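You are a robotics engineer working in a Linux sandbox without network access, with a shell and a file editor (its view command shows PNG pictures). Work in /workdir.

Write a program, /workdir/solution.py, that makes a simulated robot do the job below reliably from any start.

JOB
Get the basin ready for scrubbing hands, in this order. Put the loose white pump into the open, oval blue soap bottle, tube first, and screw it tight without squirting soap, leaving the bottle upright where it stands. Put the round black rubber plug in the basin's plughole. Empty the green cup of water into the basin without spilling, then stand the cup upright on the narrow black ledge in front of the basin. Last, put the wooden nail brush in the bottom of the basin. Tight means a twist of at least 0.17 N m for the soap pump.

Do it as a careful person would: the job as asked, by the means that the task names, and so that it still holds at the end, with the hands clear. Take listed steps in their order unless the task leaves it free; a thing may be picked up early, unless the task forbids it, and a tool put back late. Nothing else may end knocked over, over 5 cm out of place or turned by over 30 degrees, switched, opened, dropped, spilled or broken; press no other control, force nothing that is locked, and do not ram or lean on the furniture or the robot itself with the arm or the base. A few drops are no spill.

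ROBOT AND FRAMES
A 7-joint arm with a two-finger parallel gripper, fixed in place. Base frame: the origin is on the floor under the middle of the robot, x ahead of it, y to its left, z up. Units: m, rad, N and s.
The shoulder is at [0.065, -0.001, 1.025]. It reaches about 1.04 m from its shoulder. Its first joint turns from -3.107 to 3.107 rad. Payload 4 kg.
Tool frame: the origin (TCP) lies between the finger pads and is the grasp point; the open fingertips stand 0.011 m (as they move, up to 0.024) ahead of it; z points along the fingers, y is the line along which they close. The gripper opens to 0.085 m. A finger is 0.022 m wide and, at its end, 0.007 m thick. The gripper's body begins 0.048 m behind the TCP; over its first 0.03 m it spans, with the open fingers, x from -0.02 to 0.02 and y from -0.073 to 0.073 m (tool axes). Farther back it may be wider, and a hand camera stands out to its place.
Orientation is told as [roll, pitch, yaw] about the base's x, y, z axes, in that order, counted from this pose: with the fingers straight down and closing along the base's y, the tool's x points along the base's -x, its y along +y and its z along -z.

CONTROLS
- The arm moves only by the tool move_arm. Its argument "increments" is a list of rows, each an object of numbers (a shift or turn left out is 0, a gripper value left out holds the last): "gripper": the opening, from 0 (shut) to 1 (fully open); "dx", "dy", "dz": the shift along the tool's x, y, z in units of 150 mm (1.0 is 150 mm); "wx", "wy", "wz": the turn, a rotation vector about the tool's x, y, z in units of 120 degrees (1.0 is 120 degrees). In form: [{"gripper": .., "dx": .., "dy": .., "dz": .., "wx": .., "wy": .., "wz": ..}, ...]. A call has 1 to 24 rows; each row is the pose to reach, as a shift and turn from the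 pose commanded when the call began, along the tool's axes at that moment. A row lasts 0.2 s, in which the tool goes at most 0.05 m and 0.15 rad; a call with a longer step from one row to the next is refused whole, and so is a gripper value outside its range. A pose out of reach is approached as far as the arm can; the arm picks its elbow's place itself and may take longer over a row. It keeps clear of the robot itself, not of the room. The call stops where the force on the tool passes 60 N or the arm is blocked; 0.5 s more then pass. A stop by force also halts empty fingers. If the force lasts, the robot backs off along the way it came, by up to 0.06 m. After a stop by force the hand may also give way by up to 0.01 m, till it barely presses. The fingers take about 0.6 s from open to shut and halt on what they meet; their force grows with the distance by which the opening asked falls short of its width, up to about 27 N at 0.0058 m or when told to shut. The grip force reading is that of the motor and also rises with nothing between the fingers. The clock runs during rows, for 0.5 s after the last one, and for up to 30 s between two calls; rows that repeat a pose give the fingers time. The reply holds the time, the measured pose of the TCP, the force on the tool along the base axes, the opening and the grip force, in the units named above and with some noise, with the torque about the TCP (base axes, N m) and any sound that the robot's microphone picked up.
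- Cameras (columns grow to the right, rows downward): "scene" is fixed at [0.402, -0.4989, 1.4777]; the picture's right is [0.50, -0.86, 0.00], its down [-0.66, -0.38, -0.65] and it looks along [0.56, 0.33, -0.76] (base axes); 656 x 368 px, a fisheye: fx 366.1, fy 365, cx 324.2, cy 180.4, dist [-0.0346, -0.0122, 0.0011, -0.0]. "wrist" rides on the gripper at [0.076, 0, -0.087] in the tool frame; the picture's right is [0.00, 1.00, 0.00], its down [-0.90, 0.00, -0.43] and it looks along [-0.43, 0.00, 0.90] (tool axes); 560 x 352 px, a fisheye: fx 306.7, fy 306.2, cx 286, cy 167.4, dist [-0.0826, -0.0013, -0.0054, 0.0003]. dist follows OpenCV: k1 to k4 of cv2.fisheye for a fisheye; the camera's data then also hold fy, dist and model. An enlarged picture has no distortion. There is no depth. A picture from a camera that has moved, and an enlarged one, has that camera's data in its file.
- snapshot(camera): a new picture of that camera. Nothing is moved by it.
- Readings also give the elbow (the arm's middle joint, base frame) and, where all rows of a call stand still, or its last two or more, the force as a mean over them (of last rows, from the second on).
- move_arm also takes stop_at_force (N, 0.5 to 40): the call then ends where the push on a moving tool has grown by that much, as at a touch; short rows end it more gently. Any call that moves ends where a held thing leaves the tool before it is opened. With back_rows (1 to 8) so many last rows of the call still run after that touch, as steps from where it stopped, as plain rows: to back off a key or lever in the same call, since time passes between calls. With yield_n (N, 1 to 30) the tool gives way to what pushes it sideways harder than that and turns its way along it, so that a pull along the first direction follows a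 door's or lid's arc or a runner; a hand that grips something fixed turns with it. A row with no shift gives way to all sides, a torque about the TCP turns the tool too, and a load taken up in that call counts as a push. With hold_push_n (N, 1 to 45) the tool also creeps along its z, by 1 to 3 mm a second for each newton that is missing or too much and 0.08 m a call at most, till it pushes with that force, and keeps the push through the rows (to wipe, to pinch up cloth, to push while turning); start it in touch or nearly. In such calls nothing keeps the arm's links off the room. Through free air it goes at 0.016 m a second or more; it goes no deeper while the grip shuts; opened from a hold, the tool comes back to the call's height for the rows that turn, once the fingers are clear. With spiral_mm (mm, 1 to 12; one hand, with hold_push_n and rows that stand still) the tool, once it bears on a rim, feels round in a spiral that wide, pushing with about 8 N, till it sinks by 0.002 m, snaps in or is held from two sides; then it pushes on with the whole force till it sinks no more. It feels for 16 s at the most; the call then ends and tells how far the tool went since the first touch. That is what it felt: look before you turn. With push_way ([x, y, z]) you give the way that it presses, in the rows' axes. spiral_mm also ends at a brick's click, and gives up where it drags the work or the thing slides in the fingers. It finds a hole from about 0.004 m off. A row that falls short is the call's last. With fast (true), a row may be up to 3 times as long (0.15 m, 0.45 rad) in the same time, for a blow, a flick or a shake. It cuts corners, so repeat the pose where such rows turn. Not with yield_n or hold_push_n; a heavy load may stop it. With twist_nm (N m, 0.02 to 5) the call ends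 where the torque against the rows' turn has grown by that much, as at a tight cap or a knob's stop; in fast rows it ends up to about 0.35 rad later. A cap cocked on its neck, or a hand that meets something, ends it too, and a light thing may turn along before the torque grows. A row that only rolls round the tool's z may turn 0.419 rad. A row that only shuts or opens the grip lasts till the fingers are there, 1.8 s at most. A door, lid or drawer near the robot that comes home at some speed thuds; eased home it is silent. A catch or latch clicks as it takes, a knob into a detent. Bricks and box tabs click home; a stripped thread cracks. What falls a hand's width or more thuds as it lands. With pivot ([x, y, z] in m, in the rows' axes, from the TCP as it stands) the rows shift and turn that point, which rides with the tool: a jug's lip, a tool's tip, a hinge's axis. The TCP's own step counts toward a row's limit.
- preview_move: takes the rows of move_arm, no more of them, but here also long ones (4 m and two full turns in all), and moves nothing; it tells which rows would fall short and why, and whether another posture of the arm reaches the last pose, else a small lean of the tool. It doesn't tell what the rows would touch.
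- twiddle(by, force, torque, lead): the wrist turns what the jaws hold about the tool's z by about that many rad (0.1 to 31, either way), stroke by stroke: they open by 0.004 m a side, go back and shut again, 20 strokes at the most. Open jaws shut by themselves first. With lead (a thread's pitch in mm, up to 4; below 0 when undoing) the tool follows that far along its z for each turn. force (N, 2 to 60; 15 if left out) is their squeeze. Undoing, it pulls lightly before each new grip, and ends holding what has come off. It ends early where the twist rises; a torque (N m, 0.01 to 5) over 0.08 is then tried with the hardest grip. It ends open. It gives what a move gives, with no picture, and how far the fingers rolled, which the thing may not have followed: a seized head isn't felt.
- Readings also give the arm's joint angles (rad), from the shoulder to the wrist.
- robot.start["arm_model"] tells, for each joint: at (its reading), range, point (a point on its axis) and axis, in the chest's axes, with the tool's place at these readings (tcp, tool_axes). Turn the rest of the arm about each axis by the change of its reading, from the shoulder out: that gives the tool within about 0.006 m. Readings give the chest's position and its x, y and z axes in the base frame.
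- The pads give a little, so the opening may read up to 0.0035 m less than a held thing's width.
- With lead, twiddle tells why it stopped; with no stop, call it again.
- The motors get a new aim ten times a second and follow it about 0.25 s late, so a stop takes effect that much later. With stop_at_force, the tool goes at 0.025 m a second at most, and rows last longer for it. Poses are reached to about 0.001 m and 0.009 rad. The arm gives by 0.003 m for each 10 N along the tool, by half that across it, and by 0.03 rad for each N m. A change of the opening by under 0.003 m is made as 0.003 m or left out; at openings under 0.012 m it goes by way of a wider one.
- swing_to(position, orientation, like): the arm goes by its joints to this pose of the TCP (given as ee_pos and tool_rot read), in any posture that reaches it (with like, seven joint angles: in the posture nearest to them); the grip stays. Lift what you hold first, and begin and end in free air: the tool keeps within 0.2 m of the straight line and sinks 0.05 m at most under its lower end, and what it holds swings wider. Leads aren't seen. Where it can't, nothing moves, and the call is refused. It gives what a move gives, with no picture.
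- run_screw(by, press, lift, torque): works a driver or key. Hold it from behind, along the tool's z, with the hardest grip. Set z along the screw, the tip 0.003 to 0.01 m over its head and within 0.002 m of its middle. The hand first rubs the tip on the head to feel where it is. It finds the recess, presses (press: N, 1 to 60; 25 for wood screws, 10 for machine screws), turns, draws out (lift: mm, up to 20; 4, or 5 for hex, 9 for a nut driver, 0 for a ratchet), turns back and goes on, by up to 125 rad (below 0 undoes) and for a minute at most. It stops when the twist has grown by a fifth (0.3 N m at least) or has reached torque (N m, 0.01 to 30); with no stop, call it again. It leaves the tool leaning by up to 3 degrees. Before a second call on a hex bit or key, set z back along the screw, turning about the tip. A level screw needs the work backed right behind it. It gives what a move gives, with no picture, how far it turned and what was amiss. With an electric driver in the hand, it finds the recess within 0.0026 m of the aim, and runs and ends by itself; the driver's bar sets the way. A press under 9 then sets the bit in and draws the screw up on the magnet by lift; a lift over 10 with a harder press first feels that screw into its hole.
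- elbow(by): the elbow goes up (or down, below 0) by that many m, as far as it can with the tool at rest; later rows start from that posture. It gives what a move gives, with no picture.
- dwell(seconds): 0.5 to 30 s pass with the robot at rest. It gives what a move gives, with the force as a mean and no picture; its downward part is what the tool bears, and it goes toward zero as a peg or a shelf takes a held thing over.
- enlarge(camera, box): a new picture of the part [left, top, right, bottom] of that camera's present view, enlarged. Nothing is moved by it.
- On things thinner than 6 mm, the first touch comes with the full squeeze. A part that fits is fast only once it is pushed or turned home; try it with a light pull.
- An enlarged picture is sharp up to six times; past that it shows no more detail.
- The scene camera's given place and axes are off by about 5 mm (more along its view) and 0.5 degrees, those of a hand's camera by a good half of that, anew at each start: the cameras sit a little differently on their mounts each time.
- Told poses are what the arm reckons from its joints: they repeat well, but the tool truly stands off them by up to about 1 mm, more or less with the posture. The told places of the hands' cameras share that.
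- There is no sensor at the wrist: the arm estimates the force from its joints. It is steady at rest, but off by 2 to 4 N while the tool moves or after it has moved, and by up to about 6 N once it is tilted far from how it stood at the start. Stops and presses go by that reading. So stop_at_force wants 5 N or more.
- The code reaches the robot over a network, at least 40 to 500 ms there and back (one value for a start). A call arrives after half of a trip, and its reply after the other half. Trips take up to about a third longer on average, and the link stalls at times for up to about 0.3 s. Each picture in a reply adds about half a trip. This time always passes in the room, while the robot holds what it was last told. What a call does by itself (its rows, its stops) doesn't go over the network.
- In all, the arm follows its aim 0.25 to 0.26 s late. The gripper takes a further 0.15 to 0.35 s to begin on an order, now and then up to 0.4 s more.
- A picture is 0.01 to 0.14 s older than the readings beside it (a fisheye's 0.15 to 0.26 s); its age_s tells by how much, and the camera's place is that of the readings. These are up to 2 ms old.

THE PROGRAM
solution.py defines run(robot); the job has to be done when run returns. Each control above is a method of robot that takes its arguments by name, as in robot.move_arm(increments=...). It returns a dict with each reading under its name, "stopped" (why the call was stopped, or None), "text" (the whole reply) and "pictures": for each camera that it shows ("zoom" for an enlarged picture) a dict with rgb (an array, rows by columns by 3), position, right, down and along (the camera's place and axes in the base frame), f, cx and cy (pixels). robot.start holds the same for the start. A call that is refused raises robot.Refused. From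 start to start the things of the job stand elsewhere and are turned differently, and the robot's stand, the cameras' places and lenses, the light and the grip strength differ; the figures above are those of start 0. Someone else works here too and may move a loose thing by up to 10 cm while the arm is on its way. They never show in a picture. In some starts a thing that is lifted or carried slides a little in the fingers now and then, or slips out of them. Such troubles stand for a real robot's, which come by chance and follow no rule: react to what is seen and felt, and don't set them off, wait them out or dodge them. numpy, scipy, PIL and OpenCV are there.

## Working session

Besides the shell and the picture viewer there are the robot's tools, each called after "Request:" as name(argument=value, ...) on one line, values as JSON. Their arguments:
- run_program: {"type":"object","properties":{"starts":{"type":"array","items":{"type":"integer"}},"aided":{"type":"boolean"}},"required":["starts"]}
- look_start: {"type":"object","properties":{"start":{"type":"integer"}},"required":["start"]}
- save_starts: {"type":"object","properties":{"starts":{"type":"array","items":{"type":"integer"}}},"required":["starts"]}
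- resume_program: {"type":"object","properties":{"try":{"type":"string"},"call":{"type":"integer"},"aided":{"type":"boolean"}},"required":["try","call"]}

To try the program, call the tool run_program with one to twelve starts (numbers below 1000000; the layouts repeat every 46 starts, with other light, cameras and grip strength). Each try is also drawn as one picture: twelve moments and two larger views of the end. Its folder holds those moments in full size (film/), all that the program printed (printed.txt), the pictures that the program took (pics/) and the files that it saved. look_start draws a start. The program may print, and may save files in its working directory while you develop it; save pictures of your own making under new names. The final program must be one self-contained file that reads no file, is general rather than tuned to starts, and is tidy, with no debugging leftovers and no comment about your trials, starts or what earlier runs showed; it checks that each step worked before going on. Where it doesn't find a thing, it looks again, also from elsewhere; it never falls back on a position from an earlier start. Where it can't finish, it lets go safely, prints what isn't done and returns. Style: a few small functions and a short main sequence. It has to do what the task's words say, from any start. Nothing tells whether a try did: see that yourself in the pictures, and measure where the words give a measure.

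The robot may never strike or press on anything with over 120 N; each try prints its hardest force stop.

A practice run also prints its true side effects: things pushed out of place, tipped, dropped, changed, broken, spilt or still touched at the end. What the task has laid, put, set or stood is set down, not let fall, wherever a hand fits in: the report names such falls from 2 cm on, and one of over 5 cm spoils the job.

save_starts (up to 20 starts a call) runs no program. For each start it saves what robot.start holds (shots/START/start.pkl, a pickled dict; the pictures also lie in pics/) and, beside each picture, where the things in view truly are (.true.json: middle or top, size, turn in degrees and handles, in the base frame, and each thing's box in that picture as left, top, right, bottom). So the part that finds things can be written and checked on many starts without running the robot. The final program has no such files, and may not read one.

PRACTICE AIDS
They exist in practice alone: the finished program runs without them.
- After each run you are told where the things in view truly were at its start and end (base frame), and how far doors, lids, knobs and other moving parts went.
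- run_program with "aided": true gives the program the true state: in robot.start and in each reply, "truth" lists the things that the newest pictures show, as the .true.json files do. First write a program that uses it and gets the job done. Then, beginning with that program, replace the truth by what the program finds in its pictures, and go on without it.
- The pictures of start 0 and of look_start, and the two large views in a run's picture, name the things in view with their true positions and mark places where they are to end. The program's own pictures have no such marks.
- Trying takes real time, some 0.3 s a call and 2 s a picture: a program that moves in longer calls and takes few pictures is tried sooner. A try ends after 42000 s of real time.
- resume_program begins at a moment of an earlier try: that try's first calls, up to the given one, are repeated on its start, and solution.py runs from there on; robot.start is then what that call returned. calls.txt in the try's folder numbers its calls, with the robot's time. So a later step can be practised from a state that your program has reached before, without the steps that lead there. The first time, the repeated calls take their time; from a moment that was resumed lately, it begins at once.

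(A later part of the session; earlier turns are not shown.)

```bash
cd /workdir/dev && wc -l p?_*.py shim.py mock.py && cat p1_arm.py
```

```text
  218 p1_arm.py
  153 p2_plan.py
  271 p3_cam.py
  407 p4_task.py
   85 shim.py
  114 mock.py
 1248 total
"""Get a basin ready: screw the pump into the soap bottle, plug the basin, empty the cup, put the brush in.

Poses are 4 x 4 matrices in the basin's frame: the origin is on the floor under the basin's middle,
x runs to the right along the basin, y towards the wall with the tap, z up.
"""
from collections import namedtuple
from contextlib import suppress
from itertools import product

import cv2
import numpy as np
from scipy.spatial.transform import Rotation, Slerp

X, Y, Z = np.eye(3)
DEG = np.pi / 180
FINGERS_DOWN = np.diag([-1., 1., -1., 1.])
OPEN = .085


class Trouble(Exception):
    """A step did not come out as it should."""


def require(condition, complaint):
    if not condition:
        raise Trouble(complaint)


# ---------------------------------------------------------------- geometry

def shift(x=0., y=0., z=0.):
    pose = np.eye(4)
    pose[:3, 3] = x, y, z
    return pose


def turn(axis, angle):
    pose = np.eye(4)
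    pose[:3, :3] = cv2.Rodrigues(np.asarray(axis, float) * angle)[0]
    return pose


def frame(x, y, z, origin):
    return np.vstack([np.column_stack([x, y, z, origin]), [0, 0, 0, 1]])


def place(pose):
    return pose[..., :3, 3]


def carry(pose, points):
    """Points given in the frame of a pose, as seen from outside it."""
    return points @ np.swapaxes(pose[..., :3, :3], -1, -2) + place(pose)[..., None, :]


def yaw_of(pose):
    return np.arctan2(pose[1, 0], pose[0, 0])


def gap(a, b):
    return np.linalg.norm(place(a) - place(b), axis=-1)


def angle_between(a, b):
    return Rotation.from_matrix(a[:3, :3].T @ b[:3, :3]).magnitude()


def at_least(pose, x=-np.inf, z=-np.inf):
    return shift(max(0, x - pose[0, 3]), 0, max(0, z - pose[2, 3])) @ pose


def wrap(angle, period=2 * np.pi):
    return (angle + period / 2) % period - period / 2


def headings(step):
    return np.arange(0, 360, step) * DEG


def pointing(heading, tilt, lean=0.):
    """The tool tilted from straight down towards a heading, camera on top, and leant sideways."""
    return turn(Z, heading) @ turn(X, lean) @ turn(Y, np.pi - tilt) @ turn(Z, np.pi)


def resample(poses, step=.04, spin=.13, count=None):
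    """Evenly spaced poses along a path, without its first."""
    poses = np.array(poses)
    turns = Rotation.from_matrix(poses[:, :3, :3])
    effort = np.maximum(gap(poses[1:], poses[:-1]) / step, (turns[1:] * turns[:-1].inv()).magnitude() / spin)
    marks = np.r_[0, np.cumsum(effort + 1e-6)]
    stops = np.linspace(0, marks[-1], (count or int(marks[-1]) + 1) + 1)[1:]
    path = np.tile(np.eye(4), (len(stops), 1, 1))
    path[:, :3, :3] = Slerp(marks, turns)(stops).as_matrix()
    path[:, :3, 3] = np.transpose([np.interp(stops, marks, axis) for axis in place(poses).T])
    return path


# ---------------------------------------------------------------- the arm

class Arm:
    """The robot's controls, readings and kinematics in a frame of one's choice."""

    UPPER_ARM, FOREARM, HAND = .42, .314, .31

    def __init__(self, robot):
        self.robot, self.reply = robot, robot.start
        self.base, self.mount = np.eye(4), np.eye(4)
        self.set_frame(np.eye(4))

    def set_frame(self, origin):
        """Go on in the frame that has this pose in the present one."""
        start, model = self.robot.start, self.robot.start['arm_model']
        self.base, self.missed = np.linalg.inv(origin) @ self.base, []
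        chest = self.base @ frame(*start['chest axes'], start['chest position'])
        self.zero, self.limits = np.array(model['at']), np.array(model['range'])
        self.pivots = carry(chest, np.array(model['point']))
        self.shafts = np.array(model['axis']) @ chest[:3, :3].T
        self.shafts /= np.linalg.norm(self.shafts, axis=1, keepdims=True)
        self.tool = chest @ frame(*model['tool_axes'], model['tcp'])
        self.read(self.reply)

    def read(self, reply):
        self.reply, self.joints, self.width = reply, np.array(reply['joint angles']), reply['gripper_width']
        roll, pitch, yaw = reply['tool_rot']
        self.pose = self.base @ shift(*reply['ee_pos']) @ turn(Z, yaw) @ turn(Y, pitch) @ turn(X, roll) @ FINGERS_DOWN
        self.force = self.base[:3, :3] @ reply['wrist_force']
        return reply['stopped']

    def forward(self, joints):
        """Tool poses, joint places and joint axes for rows of joint angles."""
        link = np.tile(np.eye(4), (len(joints), 1, 1))
        pivots, shafts = np.zeros((2, len(joints), 7, 3))
        for i in range(7):
            pivots[:, i], shafts[:, i] = link[:, :3] @ np.r_[self.pivots[i], 1], link[:, :3, :3] @ self.shafts[i]
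            bend = Rotation.from_rotvec(np.outer(joints[:, i] - self.zero[i], self.shafts[i])).as_matrix()
            link[:, :3, :3] = link[:, :3, :3] @ bend
            link[:, :3, 3] = pivots[:, i] - link[:, :3, :3] @ self.pivots[i]
        return link @ self.tool, pivots, shafts

    def postures(self, poses):
        """Joint angles with the elbow up, and how much reach there is to spare, for rows of tool poses."""
        wrist = (place(poses) - self.HAND * poses[:, :3, 2] - self.pivots[1]) @ self.base[:3, :3]
        upper, fore, far = self.UPPER_ARM, self.FOREARM, np.linalg.norm(wrist, axis=1)
        span = np.clip(far, .15, upper + fore - .001)
        joints = np.zeros((len(poses), 7))
        joints[:, 0] = np.arctan2(wrist[:, 1], wrist[:, 0])
        joints[:, 3] = np.arccos((span ** 2 - upper ** 2 - fore ** 2) / (2 * upper * fore))
        joints[:, 1] = np.arccos(wrist[:, 2] / far) - np.arcsin(fore * np.sin(joints[:, 3]) / span)
        rest = np.swapaxes(self.forward(joints)[0], 1, 2)[:, :3, :3] @ poses[:, :3, :3]
        joints[:, 4] = np.arctan2(rest[:, 1, 2], -rest[:, 0, 2])
        joints[:, 5] = np.arccos(np.clip(rest[:, 2, 2], -1, 1))
        joints[:, 6] = np.arctan2(rest[:, 2, 1], rest[:, 2, 0])
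        return joints, upper + fore - far

    def follow(self, paths, joints):
        """The joint angles along paths that begin near some: the arm makes each step by the least turn of its joints."""
        track = []
        for poses in np.swapaxes(paths, 0, 1):
            for share in (.4, .7, 1):
                tool, pivots, shafts = self.forward(joints)
                askew = Rotation.from_matrix(poses[:, :3, :3] @ np.swapaxes(tool[:, :3, :3], 1, 2)).as_rotvec()
                miss = share * np.c_[place(poses) - place(tool), askew][..., None]
                effect = np.concatenate([np.cross(shafts, place(tool)[:, None] - pivots), shafts], axis=2)
                step = effect @ np.linalg.solve(np.swapaxes(effect, 1, 2) @ effect + 1e-4 * np.eye(6), miss)
                joints = joints + step[..., 0]
            track.append(joints)
        return np.stack(track, axis=1)

    def send(self, poses, **options):
        """One call with a row for each pose; tells why it stopped, if it did."""
        rows = []
        for step in np.linalg.inv(self.pose) @ poses:
            values = np.r_[place(step) / .15, Rotation.from_matrix(step[:3, :3]).as_rotvec() / (120 * DEG)]
            rows.append(dict(zip(('dx', 'dy', 'dz', 'wx', 'wy', 'wz'), values.tolist())))
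        return self.read(self.robot.move_arm(increments=rows, **options))

    def move(self, *poses, step=.04, spin=.13, **options):
        """Go through poses, till something stops the arm."""
        path = resample([self.pose, *poses], step, spin)
        for part in np.array_split(path, -(-len(path) // 22)):
            stopped = self.send(part, **options)
            if stopped:
                return stopped
        return None

    def reach(self, pose, within=.001, **pace):
        """Go to a pose in free air and correct what it was missed by."""
        for _ in range(4):
            stopped = self.move(pose, **pace)
            if stopped or gap(self.pose, pose) < within:
                break
        require(not stopped, 'the arm was stopped on its way')
        if gap(self.pose, pose) > .005:
            self.missed.append(pose)
            raise Trouble('the arm cannot get to its place')

    def swing(self, pose, joints, halvings=3):
        """Go to a pose by the joints; a swing that is refused is split, and a short one made in a straight line."""
        goal = np.linalg.inv(self.base) @ pose
        angles = Rotation.from_matrix((goal @ FINGERS_DOWN)[:3, :3]).as_euler('xyz').tolist()
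        try:
            reply = self.robot.swing_to(position=place(goal).tolist(), orientation=angles, like=joints.tolist())
            require(not self.read(reply), 'the arm was stopped on its way')
        except self.robot.Refused:
            if halvings:
                halfway = (self.joints + joints) / 2
                self.swing(self.forward(halfway[None])[0][0], halfway, halvings - 1)
                self.swing(pose, joints, halvings - 1)
            else:
                self.reach(pose, within=.005)

    def press(self, force, rows=6, **options):
        """Stand still and push straight down; a force of 1 N takes an earlier push off again."""
        return self.send([self.pose] * rows, hold_push_n=force, push_way=(-self.pose[2, :3]).tolist(), **options)

    def grip(self, width):
        self.read(self.robot.move_arm(increments=[{'gripper': float(min(1, width / OPEN))}]))
        return self.width
```

```bash
cd /workdir/dev && cat p2_plan.py
```

```text
# ---------------------------------------------------------------- keeping clear

TOP, RIM, BASIN_FLOOR = .744, .873, .776
BASIN_HALF = np.array([.237, .175])
FURNITURE = [  # opposite corners of boxes
    ((-.9, -2, 0), (-.275, 1, 3)),  # wall on the left
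    ((-1, .225, 0), (.56, .9, 3)),  # wall behind the basin
    ((-.025, .075, .99), (.03, .23, 1.12)),  # tap
    ((-.28, .14, 1.22), (.56, .23, 2)),  # towel
    ((-.28, -.33, 1.16), (-.2, -.05, 1.37)),  # towel ring
    ((.585, -.27, 0), (1.5, .3, .91)),  # things at the back of the counter
    ((.66, -.56, 0), (1.5, .3, 1))]  # things farther along the counter
ROBOT = [  # upright cylinders in the base frame: middle, radius, half height
    ((.065, 0, .525), .07, .56),  # the arm's pedestal
    ((-.055, .155, .75), .025, .75),  # mast
    ((-.02, .15, 1.52), .05, .05)]  # head
BULK = {  # half length, half width, corner radius, height
    'bottle': (.041, .029, .028, .1), 'pump': (.076, .015, .01, .03), 'plug': (.024, .024, .024, .038),
    'cup': (.037, .037, .037, .1), 'brush': (.048, .018, .008, .034), 'neck': (.013, .013, .013, .122),
    'spout': (.036, .016, .012, .16)}


def box_distance(points, half, radius=0.):
    """Signed distance to a centred box whose upright edges are rounded."""
    beyond = np.abs(points) - half
    x, y, up = beyond[..., 0] + radius, beyond[..., 1] + radius, beyond[..., 2]
    side = np.hypot(np.maximum(x, 0), np.maximum(y, 0)) + np.minimum(np.maximum(x, y), 0) - radius
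    return np.hypot(np.maximum(side, 0), np.maximum(up, 0)) + np.minimum(np.maximum(side, up), 0)


def basin_distance(points):
    """Roughly the signed distance to the basin's shell."""
    flat, z = np.abs(points[..., :2]) / BASIN_HALF + 1e-9, points[..., 2]
    size = (flat ** 4).sum(-1) ** .25
    outside = (size - 1) / np.linalg.norm((flat / size[..., None]) ** 3 / BASIN_HALF, axis=-1)
    outer = outside + np.interp(z, [TOP, .775, .81, RIM], [.04, .02, .008, 0])
    inner = -outside - np.interp(z, [BASIN_FLOOR, .79, .82, RIM], [.09, .05, .025, .012])
    return np.hypot(np.maximum(np.maximum(outer, inner), 0), np.maximum(z - RIM, 0)) + np.minimum(
        np.maximum(np.maximum(outer, inner), z - RIM), 0)


def fingertip(width):
    """How far the fingertips stand ahead of the TCP."""
    return .024 - .013 * (width / OPEN) ** 2.5


def hand_balls(width):
    """The hand as balls: x, y, z in the tool's frame, and radius."""
    pad, tip = width / 2, fingertip(width)
    finger = [(.008, pad + .0035, tip - .003, .004), (.008, pad + .0035, tip - .022, .004),
              (.006, pad + .014, tip - .05, .013), (.006, pad * .6 + .032, -.055, .014),
              (.006, pad * .2 + .05, -.078, .014)]
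    body = [(0, .02, -.068, .021), (.08, .008, -.102, .023), (.055, .025, -.154, .024)]
    return np.array([(x * a, y * b, z, r) for x, y, z, r in finger for a in (-1, 1) for b in (-1, 1)]
                    + [(x, y * b, z, r) for x, y, z, r in body for b in (-1, 1)] + [(-.04, 0, -.103, .022)]
                    + [(0, 0, z, .044) for z in (-.11, -.15, -.19, -.23, -.27, -.31)])


def load_balls(name, hold):
    """A held thing as balls in the tool's frame."""
    length, width, _, height = BULK[name]
    radius = min(width, height / 2)
    centres = np.array([(x, 0, z) for x in np.linspace(radius - length, length - radius, 7)
                        for z in (radius, height - radius)])
    return np.c_[carry(hold, centres), np.full(len(centres), radius)]


class Cell:
    """The arm, where things are known to be, and what is in the hand."""

    def __init__(self, robot):
        self.arm = Arm(robot)
        self.things, self.bottle_yaws = {}, []
        self.load, self.source = np.zeros((0, 4)), None

    def clearance(self, points, ignore=()):
        distances = [basin_distance(points)]
        for low, high in np.array(FURNITURE):
            distances.append(box_distance(points - (low + high) / 2, (high - low) / 2))
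        for middle, radius, height in ROBOT:
            distances.append(box_distance(points - place(self.arm.base @ shift(*middle)), (radius, radius, height), radius))
        for name, pose in self.things.items():
            if name in BULK and name not in ignore:
                length, width, radius, height = BULK[name]
                local = (points - place(pose)) @ pose[:3, :3] - Z * height / 2
                distances.append(box_distance(local, (length, width, height / 2), radius))
        return np.min(distances, axis=0)

    def room(self, poses, joints, width=None, load=None, ignore=()):
        """How far hand, load and forearm are from everything else, for rows of poses."""
        arm = self.arm
        balls = np.vstack([hand_balls(arm.width if width is None else width), self.load if load is None else load])
        hand, radii, body = carry(poses, balls[:, :3]), balls[:, 3], balls[:, 2] < -.05
        pivots = arm.forward(joints)[1]
        return np.min([(self.clearance(hand, ignore) - radii).min(1),
                       (hand[..., 2] - radii - TOP)[:, body].min(1),
                       self.clearance(np.linspace(pivots[:, 3], pivots[:, 5], 5)).min(0) - .06], axis=0)

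    def rate(self, paths, from_here=False, **how):
        """A mark for each path: 1 with room to spare everywhere, below 0 where it collides or can't be reached."""
        arm, paths = self.arm, np.array(paths)
        poses = paths.reshape(-1, 4, 4)
        upright, spare = arm.postures(poses)
        starts = np.tile(arm.joints, (len(paths), 1)) if from_here else upright[::paths.shape[1]]
        joints = arm.follow(paths, starts).reshape(-1, 7)
        room = self.room(poses, joints, **how)
        slack = np.minimum(joints - arm.limits[:, 0], arm.limits[:, 1] - joints).min(1)
        unlike = [gap(poses, pose) * 5 + np.linalg.norm(poses - pose, axis=(1, 2)) / 2 for pose in arm.missed]
        marks = np.min([room / .025, slack / .35, (joints[:, 5] - .05) / .5, spare / .03, *unlike], axis=0)
        return marks.reshape(len(paths), -1).min(1).clip(max=1)

    def choose(self, paths, costs=0, **how):
        """The best of some paths, with an eye to their costs."""
        marks = self.rate(paths, **how)
        best = np.argmax(np.where(marks > .3, 9 + marks - costs, marks))
        require(marks[best] > .05, 'there is no clear way')
        return paths[best]

    def effort(self, poses):
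        """How far the joints have to turn to get to each pose."""
        return np.abs(self.arm.postures(np.array(poses))[0] - self.arm.joints).max(1)

    def detour(self, goal, posture):
        """The best places to begin and end a swing to a goal: high enough up and far enough from the wall."""
        arm, routes = self.arm, []
        ends, starts = (arm.pose, goal), np.array([arm.joints, posture])
        rolls = np.maximum(np.abs(starts[:, 6:]), arm.limits[6, 1] - .2)
        for left, height in product((-1, -.08, .02), (0, .97, 1.04, 1.11)):
            paths = np.array([resample([end, at_least(end, left, height)], count=4) for end in ends])
            legs = arm.follow(paths, starts)
            legs[..., 6] = np.clip(legs[..., 6], -rolls, rolls)
            joints = np.vstack([legs[0], np.linspace(*legs[:, -1], 24), legs[1]])
            room = self.room(arm.forward(joints)[0], joints)
            risk = (np.minimum(room - .04, 0) ** 2).sum() * 100 + gap(paths[:, 0], paths[:, -1]).sum() / 8
            within = (np.abs(joints) < arm.limits[:, 1]).all() and arm.postures(paths[:, -1])[1].min() > 0
            routes.append((risk + 9 * (not within), room[6:26].min(), legs[:, -1]))
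        _, room, stops = min(routes, key=lambda route: route[0])
        require(room > 0, 'there is no clear way')
        return (*arm.forward(stops)[0], stops[1])

    def travel(self, goal):
        """Go to a pose: straight if that is clear and leaves the elbow up, else by way of the joints."""
        arm, straight = self.arm, resample([self.arm.pose, goal], count=16)[None]
        posture = arm.postures(goal[None])[0][0]
        if np.abs(arm.follow(straight, arm.joints[None])[0, -1] - posture).max() > .3 or self.rate(straight, True) < .6:
            begin, end, joints = self.detour(goal, posture)
            if gap(begin, arm.pose) > .005:
                arm.reach(begin, within=.005)
            arm.swing(end, joints)
        if gap(arm.pose, goal) > .005 or angle_between(arm.pose, goal) > .03:
            arm.reach(goal, within=.005)
```

```bash
cd /workdir/dev && cat p4_task.py
```

```text
# ---------------------------------------------------------------- taking and putting

LIFT = .17


def approach(grasp, back=.06, up=.06):
    """The way in to a grasp: from above and behind it."""
    before = grasp @ shift(z=-back)
    return [shift(z=up) @ before, shift(z=up / 2) @ before, before, grasp @ shift(z=-back / 2), grasp]


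def departures(grasp):
    """Ways up and out with a thing that has been gripped: straight up, or backwards at first."""
    return np.array([[shift(z=up) @ grasp @ shift(z=-back * share)
                      for share, up in ((.2, .01), (1, .01), (1, .06), (1, LIFT - back))] for back in (0, .06)])


def plan_grasp(cell, name, grasps, costs, opening, uses):
    """The best grasp (given in the thing's frame) with which the thing can also be lifted and used."""
    paths = np.array([approach(cell.things[name] @ grasp) for grasp in grasps])
    marks = cell.rate(paths, width=opening, ignore=[name])
    best, best_mark = None, -np.inf
    for i in np.argsort(costs - marks)[:24]:
        if marks[i] > .05 and marks[i] - costs[i] > best_mark:
            hold = np.linalg.inv(grasps[i])
            onward = [departures(paths[i, -1]), *(use(hold) for use in uses)]
            mark = min(marks[i], *(cell.rate(ways, width=opening, ignore=[name, 'neck']).max() + .1 for ways in onward))
            if mark > .05 and mark - costs[i] > best_mark:
                best, best_mark = i, mark - costs[i]
    require(best is not None, f'there is no way to take the {name}')
    return grasps[best]


def still_there(cell, name):
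    mark, pose = find(snap(cell.arm), name, cell.things[name], .02, sweep=18, finest=.001)
    return mark > .6 * SURE_FROM_AFAR[name] and gap(pose, cell.things[name]) < .008


def take(cell, name, grasps, costs, opening, widths, uses):
    """Grip a thing, watching on the way in that it stays where it is; gives its pose in the tool's frame."""
    arm = cell.arm
    for watchful in (True, True, True, False):
        locate(cell, name)
        path = approach(cell.things[name] @ plan_grasp(cell, name, grasps, costs, opening, uses))
        cell.travel(path[0])
        arm.grip(opening)
        arrived = all((not watchful or still_there(cell, name)) and not arm.move(pose, step=.025, stop_at_force=12)
                      for pose in path[2:])
        if arrived and widths[0] < arm.grip(0) < widths[1]:
            hold = np.linalg.inv(arm.pose) @ cell.things.pop(name)
            cell.load, cell.source = load_balls(name, hold), arm.pose
            return hold
        arm.grip(opening)
        arm.move(*path[np.argmin(gap(np.array(path), arm.pose))::-1], step=.025)
    raise Trouble(f'the {name} cannot be gripped')


def lift(cell):
    paths = departures(cell.arm.pose)
    path = paths[np.argmax(cell.rate(paths[:, 1:], from_here=True))]
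    require(not cell.arm.move(*path, step=.02), 'what was gripped is not lifted')


def bring(cell, paths, ignore=()):
    """Carry what is held to the beginning of the best of some paths; gives that path."""
    path = cell.choose(paths, costs=cell.effort(paths[:, 0]) / 30, load=cell.load[:0], ignore=ignore)
    cell.travel(path[0])
    return path


def set_down(arm, force=9):
    """Lower what is held till it is borne, and take the push off again."""
    for _ in range(3):
        require(not arm.press(force, rows=9), 'what was held has got away')
        if arm.force[2] > force / 2:
            break
    arm.press(1, rows=4)


def feel_for(arm, rim, depth, spacing):
    """Dab what is held on a rim, a little farther out each time, till it sinks in by a depth."""
    level = rim[2, 3]
    for count in range(60):
        above = shift(*turn(Z, 2.4 * count)[:2, 0] * spacing * (count % 30) ** .5, .004) @ rim
        arm.send([at_least(arm.pose, z=above[2, 3]), above])
        require(arm.move(shift(z=-.022) @ above, step=.002, stop_at_force=8), 'no rim is felt')
        require(arm.width > .002, 'what was held has got away')
        level = max(level, arm.pose[2, 3])
        if level - arm.pose[2, 3] > depth:
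            return
    raise Trouble('the opening is not found')


def let_go(cell, opening, back=.06, up=.06):
    cell.arm.grip(opening)
    cell.load = cell.load[:0]
    cell.arm.move(*approach(cell.arm.pose, back, up)[::-1], step=.025)


def free_hand(cell):
    """Set down what is still held, where it came from if there is a way, and get clear."""
    arm = cell.arm
    arm.press(1, rows=3)
    if len(cell.load) and arm.grip(0) > .002:
        with suppress(Trouble):
            path = approach(shift(z=.01) @ cell.source)
            if gap(arm.pose, path[0]) > .1:
                arm.move(shift(z=np.clip(1.04 - arm.pose[2, 3], 0, .13)) @ arm.pose, step=.02)
            cell.travel(path[0])
            arm.move(*path, step=.025, stop_at_force=10)
        arm.move(shift(z=TOP - arm.pose[2, 3]) @ arm.pose, step=.004, stop_at_force=8)
    let_go(cell, min(OPEN, max(arm.width + .02, .045)), back=.03, up=np.clip(1 - arm.pose[2, 3], 0, .1))


# ---------------------------------------------------------------- the pump

NECK, PRESS, STROKE = .122, 34, 130 * DEG
COLLAR = shift(-.0345, 0, .0145)
PUMP_PARTS = [  # view, place beyond the collar's middle, height over the axis, half size in mm, reach of search in mm
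    (0, -.04, .005, (8, 11), (8, 1)), (0, -.022, .005, (8, 8), (8, 1)), (0, .01, .011, (5, 11), (8, 1)),
    (1, .11, 0, (6, 4), (22, 5))]


def locate_bottle(cell, top):
    """Note where the bottle is by its top: its open neck or the pump's spout."""
    picture = locate(cell, 'bottle', top)
    cell.things[top] = cell.things['bottle']
    cell.things['bottle'] = find(picture, 'bottle', cell.things[top], 0)[1]


def pump_paths(cell, hold):
    """Ways down into the bottle's neck, each ending with the collar on the rim."""
    neck = shift(*place(cell.things['neck']) + Z * (NECK + .009))
    ends = [neck @ turn(Z, heading) @ turn(Y, 90 * DEG) @ np.linalg.inv(hold @ COLLAR) for heading in headings(10)]
    return np.array([[shift(z=z) @ end for z in (.125, .06, 0)] for end in ends])


def view_pump(arm, collar):
    """Pictures of the held pump's top and of its tube's tip."""
    return [zoom(arm, place(arm.pose @ collar @ shift(along)), .05) for along in (-.015, .108)]


def drift(old, new, plane, size, reach, step=.4):
    """How well a patch of a held thing is found again in a later picture, and how far along x it has moved."""
    field, _ = new.lay_out(new.pose @ np.linalg.inv(old.pose) @ plane, np.add(size, reach) // step, step / 1000)
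    patches = [old.lay_out(plane, np.array(size) // step, step / 1000 / scale)[0] for scale in (.85, 1, 1.2)]
    marks = np.max([cv2.matchTemplate(np.dstack(edges(field)), np.dstack(edges(patch)), cv2.TM_CCORR_NORMED)
                    for patch in patches], axis=(0, 1))
    return marks.max(), (marks.argmax() - len(marks) // 2) * step / 1000


def slide(before, now, collar, bend):
    """How the pump has slid between the pads since the views before, in which its collar had this pose."""
    terms, moves = [(0, .1, 0)], [0]
    (foot, _, distance), = carry(np.linalg.inv(collar), place(before[0].pose)[None])
    for view, along, height, size, reach in PUMP_PARTS:
        mark, move = drift(before[view], now[view], collar @ shift(along, view * bend), size, reach)
        slant = (along + move - foot) / distance
        terms.append((1, slant, slant * along - height * np.sign(distance)))
        moves.append(move)
        log('  P %.1f %.2f' % (move * 1000, mark))
    if np.median(np.abs(moves[1:-1])) < .0007 and (mark < .6 or abs(move) < .001):
        return np.eye(4)
    require(mark > .6, 'the pump has slid too far in the fingers')
    forward, sideways, tilt = np.linalg.lstsq(terms, moves, rcond=None)[0]
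    return shift(forward, 0, sideways) @ turn(Y, -tilt)


def take_pump(cell):
    options = list(product((40, 30, 50, 20, 10), (0, 12, -12)))
    grasps = np.array([COLLAR @ pointing(0, tilt * DEG, lean * DEG) @ shift(z=-.0145 - abs(lean) / 2500)
                       for tilt, lean in options])
    costs = np.abs(np.subtract(options, (40, 0))) @ [1 / 60, 1 / 20]
    return take(cell, 'pump', grasps, costs, .048, (.024, .032), [lambda hold: pump_paths(cell, hold)])


def insert_pump(cell):
    arm = cell.arm
    locate_bottle(cell, 'neck')
    hold = take_pump(cell)
    zz(cell, 'pump', hold)
    axis = hold[:3, 0]
    normal = np.cross(axis, Y) / np.linalg.norm(np.cross(axis, Y))
    collar = frame(axis, np.cross(normal, axis), normal, place(hold @ COLLAR))
    before, lying = view_pump(arm, collar), arm.pose @ collar
    tube = find(before[1], 'tube', lying @ shift(.098), (.001, .007), sweep=12)[1]
    bend = np.linalg.inv(lying)[1] @ tube[:, 3]
    arm.reach(shift(z=.03) @ arm.pose, within=.005, step=.01)
    arm.reach(shift(z=.2) @ arm.pose, within=.005)
    top, _, seat = bring(cell, pump_paths(cell, hold), ignore=['neck'])
    zz(cell, 'pump', hold)
    now = view_pump(arm, collar)
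    zz_slide(before, now, lying)
    slid = slide(before, now, lying, bend)
    log('  S bend %.1f' % (bend * 1000), place(slid) * 1000, 'tilt %.1f' % (slid[2, 0] / DEG))
    undo = collar @ np.linalg.inv(collar @ slid)
    arm.reach(top @ collar @ shift(y=-bend) @ np.linalg.inv(collar) @ undo)
    zz(cell, 'pump', np.linalg.inv(undo) @ hold)
    seat = seat @ undo
    require(not arm.move(shift(z=.04) @ seat, shift(z=.008) @ seat, step=.015, stop_at_force=10),
            'the tube does not go in')
    zz(cell, 'pump', np.linalg.inv(undo) @ hold)
    feel_for(arm, seat, .0065, .00075)
    cell.things['spout'] = cell.things.pop('neck')
    let_go(cell, .05)


def locate_spout(cell, twist=0.):
    """Note where bottle and spout point, keeping count of the bottle's turns; gives the angle between them."""
    locate_bottle(cell, 'spout')
    bottle = yaw_of(cell.things['bottle'])
    likely = cell.bottle_yaws[-1] - twist / 2 if cell.bottle_yaws else bottle
    cell.bottle_yaws.append(likely + wrap(bottle - likely, np.pi))
    return yaw_of(cell.things['spout']) - bottle


def twist_head(cell, angle, force):
    """Turn the pump clockwise by its head, with the fingertips pressing on its collar by some force."""
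    arm = cell.arm
    grasps = [cell.things['spout'] @ shift(z=.157) @ pointing(side, 0) for side in (0, np.pi)]
    paths = np.array([[grasp @ turn(Z, part) for part in np.linspace(0, angle, 5)] for grasp in grasps])
    path = cell.choose(paths, costs=cell.effort(paths[:, 0]) / 10, width=.045, ignore=['spout'])
    cell.travel(shift(z=.05) @ path[0])
    arm.grip(.045)
    require(not arm.move(shift(z=.004) @ path[0], step=.02, stop_at_force=12), "the fingers miss the pump's head")
    arm.reach(path[0], within=.0006)
    width = arm.grip(0)
    require(.017 < width < .025, "the pump's head is not between the fingers")
    if force:
        arm.grip(width + .0035)
        arm.press(8)
        arm.grip(0)
        arm.press(force)
    arm.move(arm.pose @ turn(Z, angle), spin=.14, **({'hold_push_n': force} if force else {}))
    if force:
        arm.press(1)
    let_go(cell, .045, up=0)


def tighten_pump(cell):
    """Turn the pump till the pressed-down bottle slips round with it, which takes about twice the twist asked."""
    locate_spout(cell)
    yaws = cell.bottle_yaws
    for _ in range(10):
        twist_head(cell, STROKE, PRESS)
        tight = locate_spout(cell, STROKE)
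        if yaws[-2] - yaws[-1] > 45 * DEG:
            break
    require(yaws[-2] - yaws[-1] > 45 * DEG, 'the pump does not come tight')
    for _ in range(5):
        back = np.clip(yaws[-1] - yaws[0], -STROKE, STROKE)
        if abs(back) < 12 * DEG:
            return
        twist_head(cell, back, 0)
        require(abs(wrap(locate_spout(cell, back) - tight, np.pi)) < 15 * DEG, 'the pump has come loose again')
    raise Trouble('the bottle does not turn back')


# ---------------------------------------------------------------- the plug

def plug_paths(cell, hold):
    """Ways down to the plughole, each ending with the plug level with its flange."""
    ends = [cell.things['plughole'] @ turn(Z, heading) @ np.linalg.inv(hold) for heading in headings(15)]
    return np.array([[shift(z=.15) @ end @ shift(z=-.02), shift(z=.08) @ end, shift(z=.004) @ end] for end in ends])


def put_plug(cell):
    arm = cell.arm
    options = [(heading, tilt) for heading in headings(15) for tilt in np.array([0, 12, 24, 36, 48]) * DEG]
    grasps = np.array([turn(Z, heading) @ shift(.006 * np.sin(tilt), 0, .0185 + .008 * np.sin(tilt))
                       @ pointing(0, tilt) @ shift(z=-.024) for heading, tilt in options])
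    costs = np.array([tilt + .4 * abs(np.sin(heading)) for heading, tilt in options])
    hold = take(cell, 'plug', grasps, costs, .04, (.003, .026), [lambda hold: plug_paths(cell, hold)])
    zz(cell, 'plug', hold)
    lift(cell)
    _, over, rim = bring(cell, plug_paths(cell, hold))
    arm.reach(over, within=.005, step=.025)
    arm.reach(shift(z=.01) @ rim, step=.025)
    zz(cell, 'plug', hold)
    feel_for(arm, rim, .0024, .001)
    set_down(arm, 12)
    let_go(cell, .04, back=0, up=.1)
    cell.things['plug'] = cell.things['plughole']
    hole, picture = look_at(cell, 'plughole', cell.things['plughole'])
    require(hole is not None, 'the plughole is not seen clearly')
    mark, ring = find(picture, 'ring', hole, .012)
    require(mark > SURE['ring'] and gap(ring, hole) < .0015, 'the plug does not sit straight in the plughole')


# ---------------------------------------------------------------- the cup

CUP_RADIUS, CUP_HEIGHT, CARRY = .037, .1, .16


def pour_paths(cell, hold, start):
    """Ways from a pose to the basin, with the cup upright, and on to tip it about its lip."""
    facing, shares = np.arctan2(-hold[2, 1], -hold[2, 0]) + np.pi, np.linspace(0, 1, 9)
    lips = np.linalg.inv([hold @ turn(Z, facing + way * DEG) @ shift(CUP_RADIUS, 0, CUP_HEIGHT) for way in range(-90, 91, 30)])
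    tips = np.array([[shift(*spot) @ turn(Z, heading + share * veer * DEG) @ turn(Y, share * 112 * DEG) for share in shares]
                     for spot in ((.03, -.03, .92), (.05, -.055, .95)) for heading in headings(30) for veer in (-50, 0, 50)])
    tippings = (tips[:, None] @ lips[:, None]).reshape(-1, len(shares), 4, 4)
    tippings = tippings[np.argsort(tippings[:, 0, 2, 3] - cell.rate(tippings[:, ::2], width=.07, load=cell.load[:0]))[:40]]
    return np.array([[*resample([start, at_least(tipping[0], z=start[2, 3])], count=8), *tipping] for tipping in tippings])


def ledge_paths(hold):
    spots = [shift(x, -.245, TOP) @ turn(Z, heading) for x in (.11, .14, .17, .2) for heading in headings(15)]
    return np.array([[shift(z=CARRY) @ end, shift(z=.08) @ end, *approach(end)] for end in spots @ np.linalg.inv(hold)])


def empty_cup(cell):
    arm = cell.arm
    options = [(heading, tilt) for heading in headings(15) for tilt in np.array([45, 55, 65, 75]) * DEG]
    grasps = np.array([shift(z=.072) @ pointing(heading, tilt) @ shift(z=-.008) for heading, tilt in options])
    costs = np.array([abs(tilt - 55 * DEG) / 2 for _, tilt in options])
    lifted = lambda hold: shift(z=CARRY) @ cell.things['cup'] @ np.linalg.inv(hold)
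    hold = take(cell, 'cup', grasps, costs, OPEN, (.055, .076), [lambda hold: pour_paths(cell, hold, lifted(hold)), ledge_paths])
    zz(cell, 'cup', hold)
    arm.reach(shift(z=CARRY) @ arm.pose, within=.005, step=.02)
    zz(cell, 'cup', hold)
    paths = pour_paths(cell, hold, arm.pose)
    path = cell.choose(paths, costs=paths[:, 8, 2, 3] * 2, from_here=True, load=cell.load[:0])
    require(not arm.move(*path[:9], step=.02, spin=.07), 'the cup does not get to the basin')
    zz(cell, 'cup', hold)
    stopped = arm.move(*path[9:11], spin=.08) or arm.move(*path[11:], spin=.03)
    arm.robot.dwell(seconds=2)
    zz(cell, 'cup', hold)
    arm.move(*path[np.argmin(gap(path, arm.pose)):6:-1])
    require(not stopped, 'the cup cannot be tipped')
    path = bring(cell, ledge_paths(hold))
    arm.reach(shift(z=.016) @ path[-1], step=.025)
    zz(cell, 'cup', hold)
    set_down(arm)
    cell.things['cup'] = shift(*(arm.pose @ hold)[:2, 3], TOP)
    let_go(cell, OPEN)
    picture = locate(cell, 'cup')
    x, y, _ = place(cell.things['cup'])
    require(abs(x) < .23 and abs(y + .243) < .03, 'the cup does not stand on the ledge')
    bottom, _ = picture.lay_out(cell.things['cup'] @ shift(z=.01), (10, 10), .0015)
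    colour = np.median(bottom, axis=(0, 1))
    require(colour[1] > .4 * colour.sum(), 'there is still water in the cup')


# ---------------------------------------------------------------- the brush

def brush_paths(hold):
    spots = [shift(.07 * np.cos(round_), .06 * np.sin(round_) - .006, BASIN_FLOOR + .005) @ turn(Z, round_ + side) @ turn(X, lean)
             for round_ in np.array([20, 0, -25, -50, 160, 180, 205, 230]) * DEG
             for side in (90 * DEG, -90 * DEG) for lean in (0, .2, -.2)]
    return np.array([[shift(z=.15) @ end, shift(z=.08) @ end, shift(z=.018) @ end] for end in spots @ np.linalg.inv(hold)])


def put_brush(cell):
    arm = cell.arm
    options = list(product((0, 180), (0, 15, -15), (0, 15, -15, 30, -30, 45, 60), (0, 12, -12, 24, -24, 34, -34), (0, .02, -.02)))
    grasps = np.array([shift(along, 0, .021 + abs(lean) / 5000) @ pointing((side + skew) * DEG, tilt * DEG, lean * DEG) @ shift(z=-.013)
                       for side, skew, tilt, lean, along in options])
    costs = np.abs(options) @ [0, .01, .003, .01, 3]
    hold = take(cell, 'brush', grasps, costs, .052, (.03, .047), [brush_paths])
    zz(cell, 'brush', hold)
    lift(cell)
    path = bring(cell, brush_paths(hold))
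    arm.reach(path[-1], step=.025)
    zz(cell, 'brush', hold)
    set_down(arm)
    cell.things['brush'] = shift(*(arm.pose @ hold)[:2, 3], BASIN_FLOOR + .005)
    let_go(cell, .052, back=0, up=.15)
    locate(cell, 'brush')
    require((np.abs(cell.things['brush'][:2, 3]) < (.11, .08)).all(), 'the brush does not lie in the bottom of the basin')


# ---------------------------------------------------------------- the job

STEPS = [  # what to do, what to look over first, what it achieves
    (get_bearings, [], 'find the basin'),
    (insert_pump, ['bottle', 'pump', 'plug', 'cup', 'brush'], 'put the pump into the bottle'),
    (tighten_pump, [], 'screw the pump tight'),
    (put_plug, ['plug', 'cup', 'brush'], 'plug the basin'),
    (empty_cup, ['cup', 'brush'], 'empty the cup and stand it on the ledge'),
    (put_brush, ['brush'], 'put the brush in the basin')]


def attempt(cell, step, loose):
    """Carry out a step, beginning afresh after a mishap; tells whether it got done."""
    for _ in range(4):
        try:
            if loose:
                survey(cell, loose)
            step(cell)
            return True
        except (Trouble, cell.arm.robot.Refused) as trouble:
            print(f'{step.__name__}: {trouble}')
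            with suppress(Trouble, cell.arm.robot.Refused):
                free_hand(cell)
    return False


def run(robot):
    cell = Cell(robot)
    for done, (step, loose, _) in enumerate(STEPS):
        if not attempt(cell, step, loose):
            print('Not done:', '; '.join(aim for *_, aim in STEPS[done:]))
            return
    with suppress(Trouble, robot.Refused):
        survey(cell, [])
```

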